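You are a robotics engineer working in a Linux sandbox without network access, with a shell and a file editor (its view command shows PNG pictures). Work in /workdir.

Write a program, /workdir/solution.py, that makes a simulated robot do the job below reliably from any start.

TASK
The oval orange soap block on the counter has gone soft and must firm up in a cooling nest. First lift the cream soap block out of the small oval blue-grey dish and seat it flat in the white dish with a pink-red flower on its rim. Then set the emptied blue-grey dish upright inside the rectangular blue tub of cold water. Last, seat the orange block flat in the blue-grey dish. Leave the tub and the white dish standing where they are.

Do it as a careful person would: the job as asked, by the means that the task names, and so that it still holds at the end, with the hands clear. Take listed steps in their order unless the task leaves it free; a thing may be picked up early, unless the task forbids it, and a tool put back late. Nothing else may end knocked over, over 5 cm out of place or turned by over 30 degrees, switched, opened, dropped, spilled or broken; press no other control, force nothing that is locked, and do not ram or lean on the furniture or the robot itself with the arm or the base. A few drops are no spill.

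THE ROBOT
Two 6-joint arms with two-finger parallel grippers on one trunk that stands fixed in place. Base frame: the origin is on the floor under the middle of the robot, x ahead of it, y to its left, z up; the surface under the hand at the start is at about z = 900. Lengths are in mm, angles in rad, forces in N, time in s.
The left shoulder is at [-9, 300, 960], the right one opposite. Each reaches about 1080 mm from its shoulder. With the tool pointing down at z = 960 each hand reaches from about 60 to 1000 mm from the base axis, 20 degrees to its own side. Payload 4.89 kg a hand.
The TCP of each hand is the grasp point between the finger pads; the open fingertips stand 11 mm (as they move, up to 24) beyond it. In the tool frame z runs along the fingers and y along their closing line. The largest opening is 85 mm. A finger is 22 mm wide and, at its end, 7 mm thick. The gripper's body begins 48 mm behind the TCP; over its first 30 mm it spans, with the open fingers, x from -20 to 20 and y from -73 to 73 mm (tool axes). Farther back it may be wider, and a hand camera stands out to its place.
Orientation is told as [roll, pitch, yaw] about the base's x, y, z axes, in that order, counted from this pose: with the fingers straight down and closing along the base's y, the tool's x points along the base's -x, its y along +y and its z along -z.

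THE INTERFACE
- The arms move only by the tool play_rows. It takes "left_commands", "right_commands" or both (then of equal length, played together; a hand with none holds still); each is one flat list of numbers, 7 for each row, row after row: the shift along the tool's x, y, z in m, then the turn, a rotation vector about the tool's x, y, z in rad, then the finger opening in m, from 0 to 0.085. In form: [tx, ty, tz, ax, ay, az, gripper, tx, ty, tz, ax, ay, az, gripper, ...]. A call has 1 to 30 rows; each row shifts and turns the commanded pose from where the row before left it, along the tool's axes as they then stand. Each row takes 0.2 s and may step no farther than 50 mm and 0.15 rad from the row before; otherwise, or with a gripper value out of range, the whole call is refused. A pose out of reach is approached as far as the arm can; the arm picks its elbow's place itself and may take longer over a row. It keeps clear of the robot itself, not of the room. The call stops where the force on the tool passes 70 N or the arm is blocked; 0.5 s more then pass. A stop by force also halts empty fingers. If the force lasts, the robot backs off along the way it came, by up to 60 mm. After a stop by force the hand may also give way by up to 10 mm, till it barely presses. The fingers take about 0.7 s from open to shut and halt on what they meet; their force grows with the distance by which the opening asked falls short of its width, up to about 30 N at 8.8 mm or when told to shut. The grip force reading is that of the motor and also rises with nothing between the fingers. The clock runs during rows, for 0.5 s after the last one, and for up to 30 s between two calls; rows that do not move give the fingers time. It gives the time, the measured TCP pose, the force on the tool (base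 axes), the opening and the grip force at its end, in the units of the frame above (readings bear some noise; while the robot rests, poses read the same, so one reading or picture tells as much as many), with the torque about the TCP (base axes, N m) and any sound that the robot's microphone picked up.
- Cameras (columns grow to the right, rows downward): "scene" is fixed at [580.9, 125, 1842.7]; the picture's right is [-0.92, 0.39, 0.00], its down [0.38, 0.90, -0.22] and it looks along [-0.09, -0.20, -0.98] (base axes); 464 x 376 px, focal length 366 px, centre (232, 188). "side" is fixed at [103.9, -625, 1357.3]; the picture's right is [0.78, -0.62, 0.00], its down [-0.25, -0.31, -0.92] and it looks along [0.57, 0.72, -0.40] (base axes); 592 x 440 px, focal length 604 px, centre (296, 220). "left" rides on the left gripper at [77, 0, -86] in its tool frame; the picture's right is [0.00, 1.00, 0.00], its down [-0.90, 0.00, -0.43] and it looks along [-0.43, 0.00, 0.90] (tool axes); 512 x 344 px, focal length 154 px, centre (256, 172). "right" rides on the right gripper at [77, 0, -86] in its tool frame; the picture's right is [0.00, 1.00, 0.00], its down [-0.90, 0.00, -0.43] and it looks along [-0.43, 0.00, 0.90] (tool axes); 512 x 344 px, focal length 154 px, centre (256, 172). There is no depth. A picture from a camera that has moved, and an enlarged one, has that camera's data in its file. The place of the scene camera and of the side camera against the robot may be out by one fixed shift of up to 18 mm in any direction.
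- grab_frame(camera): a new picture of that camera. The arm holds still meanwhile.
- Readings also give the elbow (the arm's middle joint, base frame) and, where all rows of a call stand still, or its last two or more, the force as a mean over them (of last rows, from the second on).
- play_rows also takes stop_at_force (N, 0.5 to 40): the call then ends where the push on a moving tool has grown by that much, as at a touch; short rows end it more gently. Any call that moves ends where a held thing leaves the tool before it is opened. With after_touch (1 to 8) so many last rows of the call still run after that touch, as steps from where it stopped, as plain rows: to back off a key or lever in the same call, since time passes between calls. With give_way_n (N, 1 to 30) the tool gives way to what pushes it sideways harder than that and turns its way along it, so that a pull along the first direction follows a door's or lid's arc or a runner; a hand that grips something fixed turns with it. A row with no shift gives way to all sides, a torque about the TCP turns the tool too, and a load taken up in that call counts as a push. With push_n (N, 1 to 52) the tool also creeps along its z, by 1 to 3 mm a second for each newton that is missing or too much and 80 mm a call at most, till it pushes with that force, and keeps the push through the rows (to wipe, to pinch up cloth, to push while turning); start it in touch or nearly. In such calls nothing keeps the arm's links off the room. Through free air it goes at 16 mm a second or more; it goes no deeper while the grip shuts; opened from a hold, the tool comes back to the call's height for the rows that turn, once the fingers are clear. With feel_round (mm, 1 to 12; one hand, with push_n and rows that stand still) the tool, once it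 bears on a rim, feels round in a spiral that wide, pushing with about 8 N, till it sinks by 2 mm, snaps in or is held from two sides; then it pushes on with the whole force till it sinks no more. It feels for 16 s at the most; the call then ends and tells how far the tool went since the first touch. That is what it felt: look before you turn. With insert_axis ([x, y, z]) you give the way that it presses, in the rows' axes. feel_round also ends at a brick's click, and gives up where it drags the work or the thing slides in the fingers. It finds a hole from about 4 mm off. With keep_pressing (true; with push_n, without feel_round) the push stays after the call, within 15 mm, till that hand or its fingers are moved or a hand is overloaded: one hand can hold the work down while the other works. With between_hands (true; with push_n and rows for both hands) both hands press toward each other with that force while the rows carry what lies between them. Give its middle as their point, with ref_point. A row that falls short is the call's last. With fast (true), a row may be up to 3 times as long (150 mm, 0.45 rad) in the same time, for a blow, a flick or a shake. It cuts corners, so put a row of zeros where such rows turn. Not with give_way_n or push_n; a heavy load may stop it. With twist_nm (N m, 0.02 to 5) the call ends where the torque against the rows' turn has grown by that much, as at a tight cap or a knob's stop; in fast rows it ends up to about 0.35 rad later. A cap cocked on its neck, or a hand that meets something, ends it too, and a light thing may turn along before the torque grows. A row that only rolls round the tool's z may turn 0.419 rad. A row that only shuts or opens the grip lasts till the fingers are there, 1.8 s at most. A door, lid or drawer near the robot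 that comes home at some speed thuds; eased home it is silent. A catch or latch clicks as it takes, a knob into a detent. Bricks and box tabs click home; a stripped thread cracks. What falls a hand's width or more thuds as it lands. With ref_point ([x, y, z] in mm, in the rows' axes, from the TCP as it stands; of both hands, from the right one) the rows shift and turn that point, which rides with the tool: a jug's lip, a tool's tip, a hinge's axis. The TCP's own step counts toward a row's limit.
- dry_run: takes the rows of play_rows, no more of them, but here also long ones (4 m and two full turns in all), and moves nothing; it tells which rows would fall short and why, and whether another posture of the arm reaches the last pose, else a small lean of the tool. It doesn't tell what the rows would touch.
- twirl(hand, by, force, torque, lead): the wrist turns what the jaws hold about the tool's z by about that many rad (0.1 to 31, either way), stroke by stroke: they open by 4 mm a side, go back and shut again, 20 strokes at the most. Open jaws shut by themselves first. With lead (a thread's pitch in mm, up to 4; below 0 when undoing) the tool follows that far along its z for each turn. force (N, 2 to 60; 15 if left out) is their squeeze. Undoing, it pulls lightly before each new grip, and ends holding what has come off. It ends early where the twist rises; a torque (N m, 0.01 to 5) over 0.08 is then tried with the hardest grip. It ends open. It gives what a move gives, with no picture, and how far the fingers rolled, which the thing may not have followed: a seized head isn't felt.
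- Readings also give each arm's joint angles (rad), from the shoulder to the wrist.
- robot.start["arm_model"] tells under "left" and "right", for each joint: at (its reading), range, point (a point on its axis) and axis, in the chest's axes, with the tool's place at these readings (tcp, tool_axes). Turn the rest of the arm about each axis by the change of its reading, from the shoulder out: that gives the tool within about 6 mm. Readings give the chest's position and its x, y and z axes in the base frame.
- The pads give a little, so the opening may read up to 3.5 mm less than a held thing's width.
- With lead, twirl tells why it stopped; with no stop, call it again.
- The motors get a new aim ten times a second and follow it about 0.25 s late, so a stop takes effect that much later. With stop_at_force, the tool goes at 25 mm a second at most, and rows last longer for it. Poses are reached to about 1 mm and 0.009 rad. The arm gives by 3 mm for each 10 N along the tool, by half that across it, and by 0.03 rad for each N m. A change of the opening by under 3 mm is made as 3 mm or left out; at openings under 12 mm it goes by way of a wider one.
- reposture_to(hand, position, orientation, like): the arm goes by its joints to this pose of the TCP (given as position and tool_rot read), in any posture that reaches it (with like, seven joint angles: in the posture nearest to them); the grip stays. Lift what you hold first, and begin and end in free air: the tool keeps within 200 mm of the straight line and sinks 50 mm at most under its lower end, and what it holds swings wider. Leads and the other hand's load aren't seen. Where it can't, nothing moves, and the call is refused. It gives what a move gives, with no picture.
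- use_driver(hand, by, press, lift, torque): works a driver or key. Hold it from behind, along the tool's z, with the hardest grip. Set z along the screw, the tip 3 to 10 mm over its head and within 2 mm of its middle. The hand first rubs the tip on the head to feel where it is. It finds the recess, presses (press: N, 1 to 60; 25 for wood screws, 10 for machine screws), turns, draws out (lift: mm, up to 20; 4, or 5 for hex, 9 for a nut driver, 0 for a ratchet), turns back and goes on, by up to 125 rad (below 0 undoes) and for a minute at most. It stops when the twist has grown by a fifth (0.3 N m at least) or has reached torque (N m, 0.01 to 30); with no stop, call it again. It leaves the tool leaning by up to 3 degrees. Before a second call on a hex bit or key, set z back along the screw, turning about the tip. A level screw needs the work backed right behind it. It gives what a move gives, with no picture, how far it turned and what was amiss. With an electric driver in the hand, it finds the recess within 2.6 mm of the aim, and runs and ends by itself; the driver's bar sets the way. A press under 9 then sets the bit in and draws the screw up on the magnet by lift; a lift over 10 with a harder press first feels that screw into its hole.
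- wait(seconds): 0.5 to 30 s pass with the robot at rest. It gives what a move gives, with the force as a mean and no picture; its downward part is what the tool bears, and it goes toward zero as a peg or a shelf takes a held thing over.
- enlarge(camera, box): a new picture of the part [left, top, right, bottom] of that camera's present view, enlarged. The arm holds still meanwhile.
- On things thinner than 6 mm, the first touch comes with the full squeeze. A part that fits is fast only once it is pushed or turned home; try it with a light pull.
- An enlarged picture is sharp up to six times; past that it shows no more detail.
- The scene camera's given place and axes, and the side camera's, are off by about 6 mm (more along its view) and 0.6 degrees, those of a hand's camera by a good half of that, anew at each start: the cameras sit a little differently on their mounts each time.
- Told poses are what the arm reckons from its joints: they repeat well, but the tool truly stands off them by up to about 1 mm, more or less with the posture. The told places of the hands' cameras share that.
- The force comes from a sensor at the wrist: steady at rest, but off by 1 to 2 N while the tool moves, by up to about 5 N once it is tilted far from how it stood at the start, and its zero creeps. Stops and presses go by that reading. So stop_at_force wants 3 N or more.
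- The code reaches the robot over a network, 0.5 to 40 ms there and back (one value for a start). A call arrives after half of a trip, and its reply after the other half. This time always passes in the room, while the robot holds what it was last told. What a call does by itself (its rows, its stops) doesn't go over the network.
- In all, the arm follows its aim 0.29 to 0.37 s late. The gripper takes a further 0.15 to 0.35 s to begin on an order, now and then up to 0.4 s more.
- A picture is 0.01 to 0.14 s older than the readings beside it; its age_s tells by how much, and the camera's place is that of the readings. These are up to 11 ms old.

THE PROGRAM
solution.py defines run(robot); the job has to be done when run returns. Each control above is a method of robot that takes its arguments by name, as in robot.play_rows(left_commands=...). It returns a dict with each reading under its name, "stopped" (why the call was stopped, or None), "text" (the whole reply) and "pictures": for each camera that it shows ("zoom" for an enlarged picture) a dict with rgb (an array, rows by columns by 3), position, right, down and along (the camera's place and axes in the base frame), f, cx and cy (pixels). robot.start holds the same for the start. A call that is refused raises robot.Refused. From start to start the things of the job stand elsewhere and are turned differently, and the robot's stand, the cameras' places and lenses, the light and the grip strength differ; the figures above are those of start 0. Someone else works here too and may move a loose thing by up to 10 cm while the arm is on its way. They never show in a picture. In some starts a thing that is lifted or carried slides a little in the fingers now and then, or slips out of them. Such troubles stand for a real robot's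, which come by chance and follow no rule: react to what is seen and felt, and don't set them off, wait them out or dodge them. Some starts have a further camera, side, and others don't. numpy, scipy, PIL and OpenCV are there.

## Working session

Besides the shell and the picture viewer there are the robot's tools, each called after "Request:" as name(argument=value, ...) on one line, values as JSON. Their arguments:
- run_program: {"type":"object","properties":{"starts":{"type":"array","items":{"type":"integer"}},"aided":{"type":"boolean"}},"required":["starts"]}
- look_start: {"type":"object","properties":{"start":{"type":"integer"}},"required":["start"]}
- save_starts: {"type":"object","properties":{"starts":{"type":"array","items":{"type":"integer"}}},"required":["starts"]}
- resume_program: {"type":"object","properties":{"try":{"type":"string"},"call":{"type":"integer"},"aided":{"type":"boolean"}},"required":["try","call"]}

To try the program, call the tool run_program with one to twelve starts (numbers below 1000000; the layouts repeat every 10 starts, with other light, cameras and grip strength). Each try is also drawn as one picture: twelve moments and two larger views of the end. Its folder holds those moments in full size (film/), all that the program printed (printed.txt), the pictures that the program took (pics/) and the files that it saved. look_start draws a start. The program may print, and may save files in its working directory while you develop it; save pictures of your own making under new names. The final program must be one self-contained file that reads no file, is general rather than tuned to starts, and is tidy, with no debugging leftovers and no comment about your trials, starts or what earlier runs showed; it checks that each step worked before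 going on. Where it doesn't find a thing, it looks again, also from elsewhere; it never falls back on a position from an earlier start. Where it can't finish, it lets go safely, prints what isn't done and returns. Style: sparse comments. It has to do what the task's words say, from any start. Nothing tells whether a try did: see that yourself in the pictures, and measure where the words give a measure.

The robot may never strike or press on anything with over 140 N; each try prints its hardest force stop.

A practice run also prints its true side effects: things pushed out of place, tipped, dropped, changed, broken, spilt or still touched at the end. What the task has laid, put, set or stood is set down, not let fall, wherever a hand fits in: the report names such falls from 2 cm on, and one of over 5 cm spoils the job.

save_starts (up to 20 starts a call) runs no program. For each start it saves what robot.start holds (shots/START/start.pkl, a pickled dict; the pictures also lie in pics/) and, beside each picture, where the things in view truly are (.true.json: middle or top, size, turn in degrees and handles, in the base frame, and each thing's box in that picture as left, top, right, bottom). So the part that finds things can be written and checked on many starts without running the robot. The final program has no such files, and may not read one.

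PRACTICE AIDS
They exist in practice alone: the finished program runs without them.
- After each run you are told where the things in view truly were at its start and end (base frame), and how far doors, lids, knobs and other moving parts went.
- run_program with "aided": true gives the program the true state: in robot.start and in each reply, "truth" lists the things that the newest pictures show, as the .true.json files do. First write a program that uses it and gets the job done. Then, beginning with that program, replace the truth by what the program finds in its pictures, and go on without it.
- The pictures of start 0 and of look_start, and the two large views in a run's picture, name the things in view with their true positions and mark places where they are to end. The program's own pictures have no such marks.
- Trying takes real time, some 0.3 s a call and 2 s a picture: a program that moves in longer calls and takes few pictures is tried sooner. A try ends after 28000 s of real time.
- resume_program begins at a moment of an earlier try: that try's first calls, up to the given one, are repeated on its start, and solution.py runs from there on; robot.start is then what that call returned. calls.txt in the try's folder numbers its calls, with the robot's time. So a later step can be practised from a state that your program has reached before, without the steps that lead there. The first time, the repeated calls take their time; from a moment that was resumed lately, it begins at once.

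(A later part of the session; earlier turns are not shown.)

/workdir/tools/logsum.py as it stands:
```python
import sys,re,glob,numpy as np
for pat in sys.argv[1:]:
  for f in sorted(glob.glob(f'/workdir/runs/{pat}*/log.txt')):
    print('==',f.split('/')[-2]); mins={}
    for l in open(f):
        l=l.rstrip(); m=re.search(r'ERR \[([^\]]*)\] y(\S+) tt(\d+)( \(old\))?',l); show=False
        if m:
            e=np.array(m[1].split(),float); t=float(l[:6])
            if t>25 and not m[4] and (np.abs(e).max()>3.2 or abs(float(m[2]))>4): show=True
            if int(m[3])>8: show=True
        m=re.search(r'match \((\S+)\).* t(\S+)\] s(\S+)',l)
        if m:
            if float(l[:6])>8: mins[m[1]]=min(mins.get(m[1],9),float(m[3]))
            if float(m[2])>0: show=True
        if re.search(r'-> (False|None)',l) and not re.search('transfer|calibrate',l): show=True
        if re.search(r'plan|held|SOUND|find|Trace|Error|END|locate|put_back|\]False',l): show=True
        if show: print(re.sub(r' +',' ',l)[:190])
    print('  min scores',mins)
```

Request:
run_program(starts=[21,22,23,24,25,26], aided=true)

```text
start 21: the program ran to its end; ended at 71 s after 98 calls; force stops 0; side effects: none; picture: runs/008_start21/film.png
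truly, at the start (base frame, mm): milk soap bar middle [530.0, 120.0, 929.0], turned 178.0 degrees; flower dish top [451.0, 261.0, 906.0], turned -29.0 degrees; soap dish middle [530.0, 120.0, 914.0], turned 90.0 degrees; tablet tub top [511.0, -135.0, 904.0], turned -175.0 degrees; honey soap bar middle [590.0, -262.0, 915.0], turned 128.0 degrees; grey dish top [530.0, 120.0, 916.0], turned 90.0 degrees; laundry tablet tub middle [511.0, -135.0, 925.0], turned -175.0 degrees; clothes peg jaw middle [467.0, -348.0, 905.0], turned to -0.0 degrees (shut 0.0, open 11.0); clothes peg middle [472.0, -352.0, 905.0], turned -130.0 degrees; heated roller middle [629.0, -360.0, 929.0], turned -90.0 degrees; heated roller middle [752.0, -229.0, 973.0], turned -90.0 degrees; heated roller middle [752.0, -283.0, 973.0], turned -90.0 degrees; flowered soap dish middle [451.0, 261.0, 912.0], turned -29.0 degrees; roller heater lid middle [778.0, -310.0, 1007.0], turned to -0.0 degrees (shut 0.0, open 100.0); heated roller middle [752.0, -337.0, 973.0], turned -90.0 degrees; make-up mirror head middle [819.0, 310.0, 1150.0], turned to 0.0 degrees (shut -35.0, open 35.0)
truly, at the end (base frame, mm): milk soap bar middle [450.0, 260.0, 919.0], turned -120.0 degrees; flower dish top [451.0, 261.0, 906.0], turned -29.0 degrees; soap dish middle [530.0, 120.0, 914.0], turned 90.0 degrees; tablet tub top [511.0, -135.0, 904.0], turned -175.0 degrees; honey soap bar middle [590.0, -262.0, 915.0], turned 128.0 degrees; grey dish top [530.0, 120.0, 916.0], turned 90.0 degrees; clothes peg jaw middle [467.0, -348.0, 905.0], turned to -0.0 degrees (shut 0.0, open 11.0); clothes peg middle [472.0, -352.0, 905.0], turned -130.0 degrees; make-up sponge middle [519.0, 420.0, 914.0]; clothes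 peg jaw middle [496.0, -451.0, 905.0], turned to -0.0 degrees (shut 0.0, open 11.0); clothes peg middle [502.0, -449.0, 905.0], turned -70.0 degrees; flowered soap dish middle [451.0, 261.0, 912.0], turned -29.0 degrees; heated roller middle [629.0, -360.0, 929.0], turned -90.0 degrees; face powder compact lid middle [599.0, 540.0, 915.0], turned to -0.0 degrees (shut 0.0, open 150.0); face powder compact middle [599.0, 540.0, 905.0], turned -78.0 degrees; laundry tablet tub middle [511.0, -135.0, 925.0], turned -175.0 degrees
truly, parts that move: clothes peg jaw turns from 0 (shut) to 11 (open) degrees: -0 at the start, -0 to -0 on the way, -0 at the end; roller heater lid turns from 0 (shut) to 100 (open) degrees: -0 at the start, -0 to -0 on the way, -0 at the end; make-up mirror head turns from -35 (shut) to 35 (open) degrees: 0 at the start, 0 to 0 on the way, 0 at the end; clothes peg jaw turns from 0 (shut) to 11 (open) degrees: -0 at the start, -0 to -0 on the way, -0 at the end; clothes peg jaw turns from 0 (shut) to 11 (open) degrees: -0 at the start, -0 to -0 on the way, -0 at the end; roller heater switch turns from -7 (shut) to 7 (open) degrees: -7 at the start, -7 to -7 on the way, -7 at the end; face powder compact lid turns from 0 (shut) to 150 (open) degrees: -0 at the start, -0 to -0 on the way, -0 at the end; make-up mirror switch turns from -7 (shut) to 7 (open) degrees: -7 at the start, -7 to -7 on the way, -7 at the end
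Stopped: the flowered dish cannot be made out
NOT done: cream soap into the flowered dish
NOT done: blue-grey dish into the blue tub
NOT done: orange soap into the blue-grey dish

start 22: the program ran to its end; ended at 72 s after 113 calls; force stops 0; side effects: none; picture: runs/008_start22/film.png
truly, at the start (base frame, mm): milk soap bar middle [480.0, 70.0, 929.0], turned 178.0 degrees; flower dish top [581.0, 299.0, 906.0], turned -151.0 degrees; soap dish middle [480.0, 70.0, 914.0], turned 90.0 degrees; tablet tub top [451.0, -148.0, 904.0], turned 10.0 degrees; honey soap bar middle [495.0, -298.0, 915.0], turned -121.0 degrees; grey dish top [480.0, 70.0, 916.0], turned 90.0 degrees; laundry tablet tub middle [451.0, -148.0, 925.0], turned 10.0 degrees; heated roller middle [702.0, -279.0, 973.0], turned -90.0 degrees; make-up mirror head middle [769.0, 260.0, 1150.0], turned to 0.0 degrees (shut -35.0, open 35.0); straightener top arm middle [673.0, -40.0, 945.0], turned to 9.0 degrees (shut 0.0, open 9.0); heated roller middle [702.0, -333.0, 973.0], turned -90.0 degrees; flowered soap dish middle [581.0, 299.0, 912.0], turned -151.0 degrees; heated roller middle [756.0, -279.0, 973.0], turned -90.0 degrees; roller heater lid middle [728.0, -360.0, 1007.0], turned to -0.0 degrees (shut 0.0, open 100.0); make-up sponge middle [469.0, 370.0, 914.0]; heated roller middle [579.0, -410.0, 929.0], turned -90.0 degrees
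truly, at the end (base frame, mm): milk soap bar middle [579.0, 300.0, 919.0], turned 120.0 degrees; flower dish top [581.0, 299.0, 906.0], turned -151.0 degrees; soap dish middle [480.0, 70.0, 914.0], turned 90.0 degrees; tablet tub top [451.0, -148.0, 904.0], turned 10.0 degrees; honey soap bar middle [495.0, -298.0, 915.0], turned -121.0 degrees; grey dish top [480.0, 70.0, 916.0], turned 90.0 degrees; make-up sponge middle [469.0, 370.0, 914.0]; clothes peg jaw middle [417.0, -398.0, 905.0], turned to -0.0 degrees (shut 0.0, open 11.0); clothes peg middle [422.0, -402.0, 905.0], turned -130.0 degrees; heated roller middle [579.0, -410.0, 929.0], turned -90.0 degrees; clothes peg middle [452.0, -499.0, 905.0], turned -70.0 degrees; clothes peg jaw middle [446.0, -501.0, 905.0], turned to -0.0 degrees (shut 0.0, open 11.0); face powder compact lid middle [549.0, 490.0, 915.0], turned to -0.0 degrees (shut 0.0, open 150.0); face powder compact middle [549.0, 490.0, 905.0], turned -78.0 degrees; flowered soap dish middle [581.0, 299.0, 912.0], turned -151.0 degrees; mask spatula middle [448.0, 570.0, 902.0], turned -85.0 degrees
truly, parts that move: make-up mirror head turns from -35 (shut) to 35 (open) degrees: 0 at the start, 0 to 0 on the way, 0 at the end; straightener top arm turns from 0 (shut) to 9 (open) degrees: 9 at the start, 9 to 9 on the way, 9 at the end; roller heater lid turns from 0 (shut) to 100 (open) degrees: -0 at the start, -0 to -0 on the way, -0 at the end; clothes peg jaw turns from 0 (shut) to 11 (open) degrees: -0 at the start, -0 to -0 on the way, -0 at the end; clothes peg jaw turns from 0 (shut) to 11 (open) degrees: -0 at the start, -0 to -0 on the way, -0 at the end; make-up mirror switch turns from -7 (shut) to 7 (open) degrees: -7 at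 the start, -7 to -7 on the way, -7 at the end; face powder compact lid turns from 0 (shut) to 150 (open) degrees: -0 at the start, -0 to -0 on the way, -0 at the end; clothes peg jaw turns from 0 (shut) to 11 (open) degrees: -0 at the start, -0 to -0 on the way, -0 at the end
Stopped: the cream soap cannot be made out
NOT done: cream soap into the flowered dish
NOT done: blue-grey dish into the blue tub
NOT done: orange soap into the blue-grey dish

start 23: the program ran to its end; ended at 147 s after 125 calls; force stops 0; side effects: none; picture: runs/008_start23/film.png
truly, at the start (base frame, mm): milk soap bar middle [580.0, 70.0, 929.0], turned 178.0 degrees; flower dish top [641.0, 284.0, 906.0], turned 91.0 degrees; soap dish middle [580.0, 70.0, 914.0], turned 90.0 degrees; tablet tub top [698.0, -162.0, 904.0], turned -3.0 degrees; honey soap bar middle [642.0, -260.0, 915.0], turned -12.0 degrees; grey dish top [580.0, 70.0, 916.0], turned 90.0 degrees; heated roller middle [679.0, -410.0, 929.0], turned -90.0 degrees; heated roller middle [802.0, -333.0, 973.0], turned -90.0 degrees; heated roller middle [802.0, -279.0, 973.0], turned -90.0 degrees; roller heater lid middle [828.0, -360.0, 1007.0], turned to -0.0 degrees (shut 0.0, open 100.0); clothes peg middle [522.0, -402.0, 905.0], turned -130.0 degrees; clothes peg jaw middle [517.0, -397.0, 905.0], turned to -0.0 degrees (shut 0.0, open 11.0); heated roller middle [802.0, -387.0, 973.0], turned -90.0 degrees; laundry tablet tub middle [698.0, -162.0, 925.0], turned -3.0 degrees; heated roller middle [802.0, -441.0, 973.0], turned -90.0 degrees; roller heater switch middle [760.0, -440.0, 923.0], turned to -7.0 degrees (shut -7.0, open 7.0)
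truly, at the end (base frame, mm): milk soap bar middle [640.0, 283.0, 919.0], turned -177.0 degrees; flower dish top [641.0, 284.0, 906.0], turned 91.0 degrees; soap dish middle [710.0, -164.0, 918.0], turned 87.0 degrees; tablet tub top [698.0, -162.0, 904.0], turned -3.0 degrees; honey soap bar middle [709.0, -165.0, 935.0], turned -3.0 degrees; grey dish top [710.0, -164.0, 920.0], turned 87.0 degrees; clothes peg jaw middle [517.0, -397.0, 905.0], turned to -0.0 degrees (shut 0.0, open 11.0); clothes peg middle [522.0, -402.0, 905.0], turned -130.0 degrees; make-up sponge middle [569.0, 370.0, 914.0]; clothes peg jaw middle [546.0, -501.0, 905.0], turned to -0.0 degrees (shut 0.0, open 11.0); clothes peg middle [552.0, -499.0, 905.0], turned -70.0 degrees; heated roller middle [679.0, -410.0, 929.0], turned -90.0 degrees; flowered soap dish middle [641.0, 284.0, 912.0], turned 91.0 degrees; face powder compact lid middle [648.0, 490.0, 915.0], turned to -0.0 degrees (shut 0.0, open 150.0); face powder compact middle [649.0, 490.0, 905.0], turned -78.0 degrees; roller heater switch middle [760.0, -440.0, 923.0], turned to -7.0 degrees (shut -7.0, open 7.0)
truly, parts that move: roller heater lid turns from 0 (shut) to 100 (open) degrees: -0 at the start, -0 to -0 on the way, -0 at the end; clothes peg jaw turns from 0 (shut) to 11 (open) degrees: -0 at the start, -0 to -0 on the way, -0 at the end; roller heater switch turns from -7 (shut) to 7 (open) degrees: -7 at the start, -7 to -7 on the way, -7 at the end; make-up mirror head turns from -35 (shut) to 35 (open) degrees: 0 at the start, 0 to 0 on the way, 0 at the end; clothes peg jaw turns from 0 (shut) to 11 (open) degrees: -0 at the start, -0 to -0 on the way, -0 at the end; clothes peg jaw turns from 0 (shut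) to 11 (open) degrees: -0 at the start, -0 to -0 on the way, -0 at the end; face powder compact lid turns from 0 (shut) to 150 (open) degrees: -0 at the start, -0 to -0 on the way, -0 at the end; make-up mirror switch turns from -7 (shut) to 7 (open) degrees: -7 at the start, -7 to -7 on the way, -7 at the end
Done: cream soap into the flowered dish
Done: blue-grey dish into the blue tub
Done: orange soap into the blue-grey dish

start 24: the program ran to its end; ended at 154 s after 131 calls; force stops 0; side effects: none; picture: runs/008_start24/film.png
truly, at the start (base frame, mm): milk soap bar middle [530.0, 20.0, 929.0], turned 178.0 degrees; flower dish top [638.0, 293.0, 906.0], turned 113.0 degrees; soap dish middle [530.0, 20.0, 914.0], turned 90.0 degrees; tablet tub top [490.0, -126.0, 904.0], turned -91.0 degrees; honey soap bar middle [430.0, -347.0, 915.0], turned -10.0 degrees; grey dish top [530.0, 20.0, 916.0], turned 90.0 degrees; make-up sponge middle [519.0, 320.0, 914.0]; flowered soap dish middle [638.0, 293.0, 912.0], turned 113.0 degrees; laundry tablet tub middle [490.0, -126.0, 925.0], turned -91.0 degrees; make-up mirror head middle [819.0, 210.0, 1150.0], turned to 0.0 degrees (shut -35.0, open 35.0); face powder compact lid middle [599.0, 440.0, 915.0], turned to -0.0 degrees (shut 0.0, open 150.0); face powder compact middle [599.0, 440.0, 905.0], turned -78.0 degrees; straightener top arm middle [723.0, -90.0, 945.0], turned to 9.0 degrees (shut 0.0, open 9.0); heated roller middle [752.0, -329.0, 973.0], turned -90.0 degrees; make-up mirror switch middle [773.0, 210.0, 925.0], turned to -7.0 degrees (shut -7.0, open 7.0); heated roller middle [752.0, -383.0, 973.0], turned -90.0 degrees
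truly, at the end (base frame, mm): milk soap bar middle [638.0, 292.0, 919.0], turned -157.0 degrees; flower dish top [638.0, 293.0, 906.0], turned 113.0 degrees; soap dish middle [488.0, -117.0, 918.0], turned 178.0 degrees; tablet tub top [490.0, -126.0, 904.0], turned -91.0 degrees; honey soap bar middle [489.0, -118.0, 935.0], turned -90.0 degrees; grey dish top [488.0, -117.0, 920.0], turned 178.0 degrees; make-up sponge middle [519.0, 320.0, 914.0]; clothes peg jaw middle [467.0, -448.0, 905.0], turned to -0.0 degrees (shut 0.0, open 11.0); clothes peg middle [472.0, -452.0, 905.0], turned -130.0 degrees; mask spatula middle [498.0, 520.0, 902.0], turned -85.0 degrees; face powder compact lid middle [599.0, 440.0, 915.0], turned to -0.0 degrees (shut 0.0, open 150.0); face powder compact middle [599.0, 440.0, 905.0], turned -78.0 degrees; heated roller middle [629.0, -460.0, 929.0], turned -90.0 degrees; clothes peg jaw middle [496.0, -551.0, 905.0], turned to -0.0 degrees (shut 0.0, open 11.0); clothes peg middle [502.0, -549.0, 905.0], turned -70.0 degrees; flowered soap dish middle [638.0, 293.0, 912.0], turned 113.0 degrees
truly, parts that move: make-up mirror head turns from -35 (shut) to 35 (open) degrees: 0 at the start, 0 to 0 on the way, 0 at the end; face powder compact lid turns from 0 (shut) to 150 (open) degrees: -0 at the start, -0 to -0 on the way, -0 at the end; straightener top arm turns from 0 (shut) to 9 (open) degrees: 9 at the start, 9 to 9 on the way, 9 at the end; make-up mirror switch turns from -7 (shut) to 7 (open) degrees: -7 at the start, -7 to -7 on the way, -7 at the end; clothes peg jaw turns from 0 (shut) to 11 (open) degrees: -0 at the start, -0 to -0 on the way, -0 at the end; clothes peg jaw turns from 0 (shut) to 11 (open) degrees: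 -0 at the start, -0 to -0 on the way, -0 at the end; clothes peg jaw turns from 0 (shut) to 11 (open) degrees: -0 at the start, -0 to -0 on the way, -0 at the end; hair straightener switch turns from -7 (shut) to 7 (open) degrees: -7 at the start, -7 to -7 on the way, -7 at the end
Done: cream soap into the flowered dish
Done: blue-grey dish into the blue tub
Done: orange soap into the blue-grey dish

start 25: the program ran to its end; ended at 151 s after 132 calls; force stops 0; side effects: none; picture: runs/008_start25/film.png
truly, at the start (base frame, mm): milk soap bar middle [480.0, 20.0, 929.0], turned 178.0 degrees; flower dish top [563.0, 210.0, 906.0], turned -61.0 degrees; soap dish middle [480.0, 20.0, 914.0], turned 90.0 degrees; tablet tub top [438.0, -140.0, 904.0], turned -87.0 degrees; honey soap bar middle [505.0, -403.0, 915.0], turned -105.0 degrees; grey dish top [480.0, 20.0, 916.0], turned 90.0 degrees; heated roller middle [579.0, -460.0, 929.0], turned -90.0 degrees; make-up mirror head middle [769.0, 210.0, 1150.0], turned to 0.0 degrees (shut -35.0, open 35.0); flowered soap dish middle [563.0, 210.0, 912.0], turned -61.0 degrees; heated roller middle [702.0, -383.0, 973.0], turned -90.0 degrees; heated roller middle [702.0, -329.0, 973.0], turned -90.0 degrees; roller heater lid middle [728.0, -410.0, 1007.0], turned to -0.0 degrees (shut 0.0, open 100.0); heated roller middle [702.0, -437.0, 973.0], turned -90.0 degrees; clothes peg middle [422.0, -452.0, 905.0], turned -130.0 degrees; clothes peg jaw middle [417.0, -448.0, 905.0], turned to -0.0 degrees (shut 0.0, open 11.0); heated roller middle [702.0, -491.0, 973.0], turned -90.0 degrees
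truly, at the end (base frame, mm): milk soap bar middle [562.0, 210.0, 919.0], turned -150.0 degrees; flower dish top [563.0, 210.0, 906.0], turned -61.0 degrees; soap dish middle [439.0, -150.0, 918.0], turned 4.0 degrees; tablet tub top [438.0, -140.0, 904.0], turned -87.0 degrees; honey soap bar middle [433.0, -149.0, 935.0], turned -89.0 degrees; grey dish top [439.0, -150.0, 920.0], turned 4.0 degrees; make-up sponge middle [469.0, 320.0, 914.0]; clothes peg jaw middle [417.0, -448.0, 905.0], turned to -0.0 degrees (shut 0.0, open 11.0); clothes peg middle [422.0, -452.0, 905.0], turned -130.0 degrees; face powder compact lid middle [549.0, 440.0, 915.0], turned to -0.0 degrees (shut 0.0, open 150.0); heated roller middle [579.0, -460.0, 929.0], turned -90.0 degrees; face powder compact middle [549.0, 440.0, 905.0], turned -78.0 degrees; mask spatula middle [448.0, 520.0, 902.0], turned -85.0 degrees; clothes peg middle [452.0, -549.0, 905.0], turned -70.0 degrees; clothes peg jaw middle [446.0, -551.0, 905.0], turned to -0.0 degrees (shut 0.0, open 11.0); mixing cup middle [469.0, 590.0, 935.0], turned -90.0 degrees
truly, parts that move: make-up mirror head turns from -35 (shut) to 35 (open) degrees: 0 at the start, 0 to 0 on the way, 0 at the end; roller heater lid turns from 0 (shut) to 100 (open) degrees: -0 at the start, -0 to -0 on the way, -0 at the end; clothes peg jaw turns from 0 (shut) to 11 (open) degrees: -0 at the start, -0 to -0 on the way, -0 at the end; straightener top arm turns from 0 (shut) to 9 (open) degrees: 9 at the start, 9 to 9 on the way, 9 at the end; make-up mirror switch turns from -7 (shut) to 7 (open) degrees: -7 at the start, -7 to -7 on the way, -7 at the end; face powder compact lid turns from 0 (shut) to 150 (open) degrees: -0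 at the start, -0 to -0 on the way, -0 at the end; clothes peg jaw turns from 0 (shut) to 11 (open) degrees: -0 at the start, -0 to -0 on the way, -0 at the end; clothes peg jaw turns from 0 (shut) to 11 (open) degrees: -0 at the start, -0 to -0 on the way, -0 at the end
Done: cream soap into the flowered dish
Done: blue-grey dish into the blue tub
Done: orange soap into the blue-grey dish

start 26: the program ran to its end; ended at 173 s after 145 calls; force stops 0; side effects: none; picture: runs/008_start26/film.png
truly, at the start (base frame, mm): milk soap bar middle [530.0, 70.0, 929.0], turned 178.0 degrees; flower dish top [614.0, 217.0, 906.0], turned 39.0 degrees; soap dish middle [530.0, 70.0, 914.0], turned 90.0 degrees; tablet tub top [477.0, -114.0, 904.0], turned 119.0 degrees; honey soap bar middle [638.0, -308.0, 915.0], turned 170.0 degrees; grey dish top [530.0, 70.0, 916.0], turned 90.0 degrees; flowered soap dish middle [614.0, 217.0, 912.0], turned 39.0 degrees; laundry tablet tub middle [477.0, -114.0, 925.0], turned 119.0 degrees; make-up mirror head middle [819.0, 260.0, 1150.0], turned to 0.0 degrees (shut -35.0, open 35.0); make-up sponge middle [519.0, 370.0, 914.0]; heated roller middle [752.0, -279.0, 973.0], turned -90.0 degrees; make-up mirror switch middle [773.0, 260.0, 925.0], turned to -7.0 degrees (shut -7.0, open 7.0); heated roller middle [752.0, -333.0, 973.0], turned -90.0 degrees; straightener top arm middle [723.0, -40.0, 945.0], turned to 9.0 degrees (shut 0.0, open 9.0); roller heater lid middle [778.0, -360.0, 1007.0], turned to -0.0 degrees (shut 0.0, open 100.0); heated roller middle [629.0, -410.0, 929.0], turned -90.0 degrees
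truly, at the end (base frame, mm): milk soap bar middle [613.0, 218.0, 919.0], turned 130.0 degrees; flower dish top [614.0, 217.0, 906.0], turned 39.0 degrees; soap dish middle [481.0, -125.0, 918.0], turned 29.0 degrees; tablet tub top [477.0, -114.0, 904.0], turned 119.0 degrees; honey soap bar middle [482.0, -126.0, 935.0], turned 117.0 degrees; grey dish top [481.0, -125.0, 920.0], turned 29.0 degrees; clothes peg jaw middle [467.0, -398.0, 905.0], turned to -0.0 degrees (shut 0.0, open 11.0); make-up sponge middle [519.0, 370.0, 914.0]; clothes peg middle [472.0, -402.0, 905.0], turned -130.0 degrees; clothes peg jaw middle [496.0, -501.0, 905.0], turned to -0.0 degrees (shut 0.0, open 11.0); clothes peg middle [502.0, -499.0, 905.0], turned -70.0 degrees; heated roller middle [629.0, -410.0, 929.0], turned -90.0 degrees; face powder compact lid middle [599.0, 490.0, 915.0], turned to -0.0 degrees (shut 0.0, open 150.0); mask spatula middle [498.0, 570.0, 902.0], turned -85.0 degrees; face powder compact middle [599.0, 490.0, 905.0], turned -78.0 degrees; flowered soap dish middle [614.0, 217.0, 912.0], turned 39.0 degrees
truly, parts that move: make-up mirror head turns from -35 (shut) to 35 (open) degrees: 0 at the start, 0 to 0 on the way, 0 at the end; make-up mirror switch turns from -7 (shut) to 7 (open) degrees: -7 at the start, -7 to -7 on the way, -7 at the end; straightener top arm turns from 0 (shut) to 9 (open) degrees: 9 at the start, 9 to 9 on the way, 9 at the end; roller heater lid turns from 0 (shut) to 100 (open) degrees: -0 at the start, -0 to -0 on the way, -0 at the end; clothes peg jaw turns from 0 (shut) to 11 (open) degrees: -0 at the start, -0 to -0 on the way, -0 at the end; clothes peg jaw turns from 0 (shut) to 11 (open) degrees: -0 at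 the start, -0 to -0 on the way, -0 at the end; clothes peg jaw turns from 0 (shut) to 11 (open) degrees: -0 at the start, -0 to -0 on the way, -0 at the end; face powder compact lid turns from 0 (shut) to 150 (open) degrees: -0 at the start, -0 to -0 on the way, -0 at the end
Done: cream soap into the flowered dish
Done: blue-grey dish into the blue tub
Done: orange soap into the blue-grey dish
```

```bash
cd /workdir; tail -n 22 runs/008_start21/log.txt | cut -c1-150; tail -n 26 runs/008_start22/log.txt | cut -c1-150; python tools/logsum.py 008_start23 008_start24 008_start25 008_start26
```

```text
  52.7       #53 match (flowered) -> [451.0 261.2 900.0 y60.2 t0.0] s0.10 e0.44 c0.24 v1.00 ERR [0.  0.2 0. ] y-0.8 tt0
  52.7       #54 match (flowered) -> [451.0 261.2 900.0 y60.3 t0.0] s0.11 e0.45 c0.24 v1.00 ERR [-0.   0.2  0. ] y-0.7 tt0
  52.7      #54 spot (left flowered) -> False 
  52.7       #56 match (flowered) -> [456.1 247.9 900.0 y60.7 t0.0] s0.30 e0.46 c0.66 v1.00 ERR [  5.1 -13.1   0. ] y-0.3 tt0
  52.7     #56 find (flowered) -> None gap 85.2 [ 451.   261.7 1029.8][ 0. -0. -0.]
  52.7     #57 match (flowered) -> [451.1 261.2 900.0 y60.3 t0.0] s0.11 e0.44 c0.24 v1.00 ERR [0.1 0.2 0. ] y-0.7 tt0
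  52.7       #59 match (flowered) -> [451.0 261.2 900.0 y60.2 t0.0] s0.10 e0.44 c0.24 v1.00 ERR [0.  0.2 0. ] y-0.8 tt0
  52.7       #60 match (flowered) -> [451.0 261.2 900.0 y60.3 t0.0] s0.11 e0.45 c0.24 v1.00 ERR [0.  0.2 0. ] y-0.7 tt0
  52.7      #60 spot (left flowered) -> False 
  52.7       #62 match (flowered) -> [451.0 261.2 900.0 y60.2 t0.0] s0.10 e0.44 c0.24 v1.00 ERR [0.  0.2 0. ] y-0.8 tt0
  52.7       #63 match (flowered) -> [451.0 261.2 900.0 y60.3 t0.0] s0.11 e0.46 c0.24 v1.00 ERR [-0.   0.2  0. ] y-0.7 tt0
  52.7     #63 find (flowered) -> None gap 85.2 [ 451.   261.7 1029.8][ 0. -0. -0.]
  52.7     #64 match (flowered) -> [451.0 261.2 900.0 y60.3 t0.0] s0.11 e0.43 c0.25 v1.00 ERR [0.  0.2 0. ] y-0.7 tt0
  52.7       #66 match (flowered) -> [451.0 261.2 900.0 y60.3 t0.0] s0.10 e0.44 c0.24 v1.00 ERR [0.  0.2 0. ] y-0.7 tt0
  52.7       #67 match (flowered) -> [451.0 261.2 900.0 y60.3 t0.0] s0.11 e0.45 c0.24 v1.00 ERR [0.  0.2 0. ] y-0.7 tt0
  52.7      #67 spot (left flowered) -> False 
  52.7       #69 match (flowered) -> [451.0 261.2 900.0 y60.2 t0.0] s0.10 e0.43 c0.24 v1.00 ERR [0.  0.2 0. ] y-0.8 tt0
  52.7       #70 match (flowered) -> [451.0 261.2 900.0 y60.3 t0.0] s0.11 e0.45 c0.24 v1.00 ERR [-0.   0.2  0. ] y-0.7 tt0
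  52.7      #70 spot (left flowered) -> False 
  52.7       #72 match (flowered) -> [456.1 247.9 900.0 y60.7 t0.0] s0.30 e0.46 c0.65 v1.00 ERR [  5.1 -13.1   0. ] y-0.3 tt0
  52.7     #72 find (flowered) -> None gap 85.2 [ 451.   261.7 1029.8][ 0. -0. -0.]
  71.5  END cpu 22
  58.2       #64 match (cream) -> [539.2 494.1 893.2 y105.8 t44.2] s0.02 e0.42 c0.04 v1.00 ERR [-39.8 194.1 -25.8] y-14.2 tt0
  58.2      #64 spot (left cream) -> False 
  58.2       #66 match (cream) -> [580.3 300.1 919.0 y121.6 t0.0] s0.10 e0.52 c0.20 v1.00 ERR [1.3 0.1 0. ] y1.6 tt0
  58.2       #67 match (cream) -> [563.2 479.4 913.0 y105.7 t0.0] s0.01 e0.28 c0.05 v1.00 ERR [-15.8 179.4  -6. ] y-14.3 tt0
  58.2      #67 spot (left cream) -> False 
  58.2       #69 match (cream) -> [558.0 298.0 919.0 y120.2 t0.0] s0.50 e0.58 c0.87 v1.00 ERR [-21.  -2.   0.] y0.2 tt0
  58.2     #69 find (cream) -> None gap 85.3 [ 582.2  298.7 1030.3][0. 0. 0.]
  58.2     #70 match (cream) -> [580.5 300.0 919.0 y122.8 t0.0] s0.08 e0.47 c0.16 v1.00 ERR [ 1.5 -0.   0. ] y2.8 tt0
  58.2       #72 match (cream) -> [580.3 300.1 919.0 y121.6 t0.0] s0.08 e0.49 c0.17 v1.00 ERR [1.3 0.1 0. ] y1.6 tt0
  58.2       #73 match (cream) -> [563.6 478.4 913.0 y104.4 t0.0] s0.02 e0.30 c0.06 v1.00 ERR [-15.4 178.4  -6. ] y-15.6 tt0
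  58.2      #73 spot (left cream) -> False 
  58.2       #75 match (cream) -> [580.3 300.1 919.0 y121.6 t0.0] s0.09 e0.51 c0.17 v1.00 ERR [1.3 0.1 0. ] y1.6 tt0
  58.2       #76 match (cream) -> [539.1 494.6 893.1 y104.9 t43.4] s0.02 e0.44 c0.06 v1.00 ERR [-39.9 194.6 -25.9] y-15.1 tt0
  58.2      #76 spot (left cream) -> False 
  58.2       #78 match (cream) -> [558.0 297.9 919.0 y120.2 t0.0] s0.50 e0.58 c0.87 v1.00 ERR [-21.   -2.1   0. ] y0.2 tt0
  58.2     #78 find (cream) -> None gap 85.3 [ 582.2  298.7 1030.3][0. 0. 0.]
  58.2     #79 match (cream) -> [580.3 300.1 919.0 y121.7 t0.0] s0.12 e0.54 c0.22 v1.00 ERR [1.3 0.1 0. ] y1.7 tt0
  58.2       #81 match (cream) -> [580.3 300.1 919.0 y121.5 t0.0] s0.12 e0.53 c0.22 v1.00 ERR [1.3 0.1 0. ] y1.5 tt0
  58.2       #82 match (cream) -> [538.6 477.1 913.0 y99.2 t0.0] s0.01 e0.28 c0.05 v1.00 ERR [-40.4 177.1  -6. ] y-20.8 tt0
  58.2      #82 spot (left cream) -> False 
  58.2       #84 match (cream) -> [580.3 300.1 919.0 y121.5 t0.0] s0.15 e0.55 c0.27 v1.00 ERR [1.3 0.1 0. ] y1.5 tt0
  58.2       #85 match (cream) -> [538.9 477.5 913.0 y100.2 t0.0] s0.01 e0.28 c0.05 v1.00 ERR [-40.1 177.5  -6. ] y-19.8 tt0
  58.2      #85 spot (left cream) -> False 
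  58.2       #87 match (cream) -> [558.0 297.9 919.0 y120.3 t0.0] s0.50 e0.58 c0.86 v1.00 ERR [-21.   -2.1   0. ] y0.3 tt0
  58.2     #87 find (cream) -> None gap 85.3 [ 582.2  298.7 1030.3][0. 0. 0.]
  72.0  END cpu 18
== 008_start23
 25.1 #18 plan (cream flowered) -> (0.0 G0 3.1) [0, 10, 0, 0, 0, 0, 0, 0, 34, 0, 34, 10, 0, 0, 0, 0]
 76.9 #35 plan (blue-grey blue) -> (18.9 G1 0.0) [8, 4, 8, 60, 8, 4, 8, 4, 8, 4, 8, 4, 8, 60, 8, 4]
 111.2 #49 plan (orange blue-grey) -> (32.0 G2 3.1) [92, 30, 92, 28, 12, 52, 12, 40, 2, 28, 2, 30, 28, 40, 28, 52]
 147.2 END cpu 15
  min scores {'flowered': 0.27, 'blue-grey': 0.25, 'cream': 0.52, 'blue': 0.65, 'orange': 0.65}
== 008_start24
 2.4 #7 match (flowered) -> [775.9 642.2 886.5 y168.1 t7.2] s0.06 e0.14 c0.42 v1.00 ERR [138.5 348.7 -13.5] y-34.9 tt0
 2.4 #9 spot (left flowered) -> False
 27.6 #22 plan (cream flowered) -> (0.2 G0 3.1) [0, 6, 0, 0, 0, 2, 0, 12, 12, 0, 12, 6, 0, 12, 0, 2]
 62.6 #32 match (blue) -> [490.9 -129.4 900.0 y88.6 t0.0] s0.63 e0.68 c0.93 v0.91 ERR [ 0.9 -3.4 0. ] y-0.4 tt0
 78.8 #39 plan (blue-grey blue) -> (6.1 G0 0.0) [0, 0, 0, 0, 0, 0, 0, 0, 2, 0, 2, 0, 2, 0, 2, 0]
 113.0 #53 plan (orange blue-grey) -> (6.5 G0 3.1) [4, 0, 4, 0, 6, 0, 6, 0, 4, 0, 4, 0, 0, 0, 0, 0]
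 154.1 END cpu 16
  min scores {'flowered': 0.24, 'blue-grey': 0.36, 'cream': 0.48, 'blue': 0.57, 'orange': 0.62}
== 008_start25
 3.1 #6 match (flowered) -> [817.1 516.0 915.7 y-171.2 t25.3] s0.07 e0.34 c0.25 v0.39 ERR [256.6 305.4 15.1] y159.8 tt0
 3.1 #8 match (flowered) -> [766.6 565.6 929.3 y19.2 t21.9] s0.07 e0.17 c0.39 v0.97 ERR [205.2 357.2 28.9] y-9.8 tt0
 25.2 #21 plan (cream flowered) -> (0.3 G0 0.0) [0, 0, 0, 16, 0, 0, 0, 0, 6, 16, 6, 0, 0, 0, 0, 0]
 75.6 #38 plan (blue-grey blue) -> (10.0 G1 3.1) [2, 6, 2, 0, 0, 0, 0, 4, 0, 4, 0, 0, 0, 0, 0, 6]
 110.9 #52 plan (orange blue-grey) -> (22.1 G3 0.0) [20, 0, 20, 0, 32, 2, 32, 10, 20, 0, 20, 0, 0, 10, 0, 2]
 127.4 #56 check_load () -> True gap 63.2 [436.4 -150.1 1000.8 y93.6 t0.3]ERR [ 1.4 -0.1 -3.2] y-0.4 tt10
 130.0 #58 check_load () -> True gap 63.2 [437.2 -151.4 963.4 y93.7 t0.2]ERR [ 2.2 -0.4 -3.6] y-0.3 tt10
 150.8 END cpu 16
  min scores {'flowered': 0.23, 'blue-grey': 0.32, 'cream': 0.57, 'blue': 0.63, 'orange': 0.65}
== 008_start26
 2.3 #6 match (flowered) -> [802.4 613.3 944.3 y29.1 t21.2] s0.07 e0.19 c0.37 v0.97 ERR [190. 397.8 43.9] y-99.9 tt0
 2.3 #7 spot (left flowered) -> False
 25.6 #20 plan (cream flowered) -> (0.8 G0 3.1) [0, 0, 0, 0, 0, 8, 0, 0, 16, 0, 16, 0, 0, 0, 0, 8]
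 59.3 #30 match (blue) -> [470.2 -114.8 900.0 y119.3 t0.0] s0.67 e0.71 c0.95 v0.98 ERR [-6.8 -0.8 0. ] y0.3 tt0
 75.5 #37 plan (blue-grey blue) -> (9.6 G1 3.1) [4, 0, 4, 0, 4, 6, 4, 0, 2, 0, 2, 6, 2, 0, 2, 0]
 89.0 STOP stopped in row 7 (right hand): the held right [469.1, 70.3, 1021.5] [0.8, -0.2, 0.3]
 89.0 #39 check_load () -> False gap 0.0 [528.0 70.3 980.9 y-0.1 t0.0]ERR [-2. 0.3 81.2] y-0.1 tt0
 89.0 #39 place (blue G1) -> False gap 0.0 [ 469.1 70.3 1021.5][-0.3 0. 1.6]
 99.3 #44 plan (blue-grey blue) -> (6.1 G1 3.1) [2, 0, 2, 0, 0, 6, 0, 0, 0, 0, 0, 6, 0, 0, 0, 0]
 134.3 #58 plan (orange blue-grey) -> (89.2 G2 0.0) [182, 0, 182, 0, 258, 0, 258, 0, 88, 0, 88, 0, 260, 0, 260, 0]
 173.1 END cpu 17
  min scores {'flowered': 0.2, 'blue-grey': 0.32, 'cream': 0.48, 'blue': 0.67, 'orange': 0.73}
```

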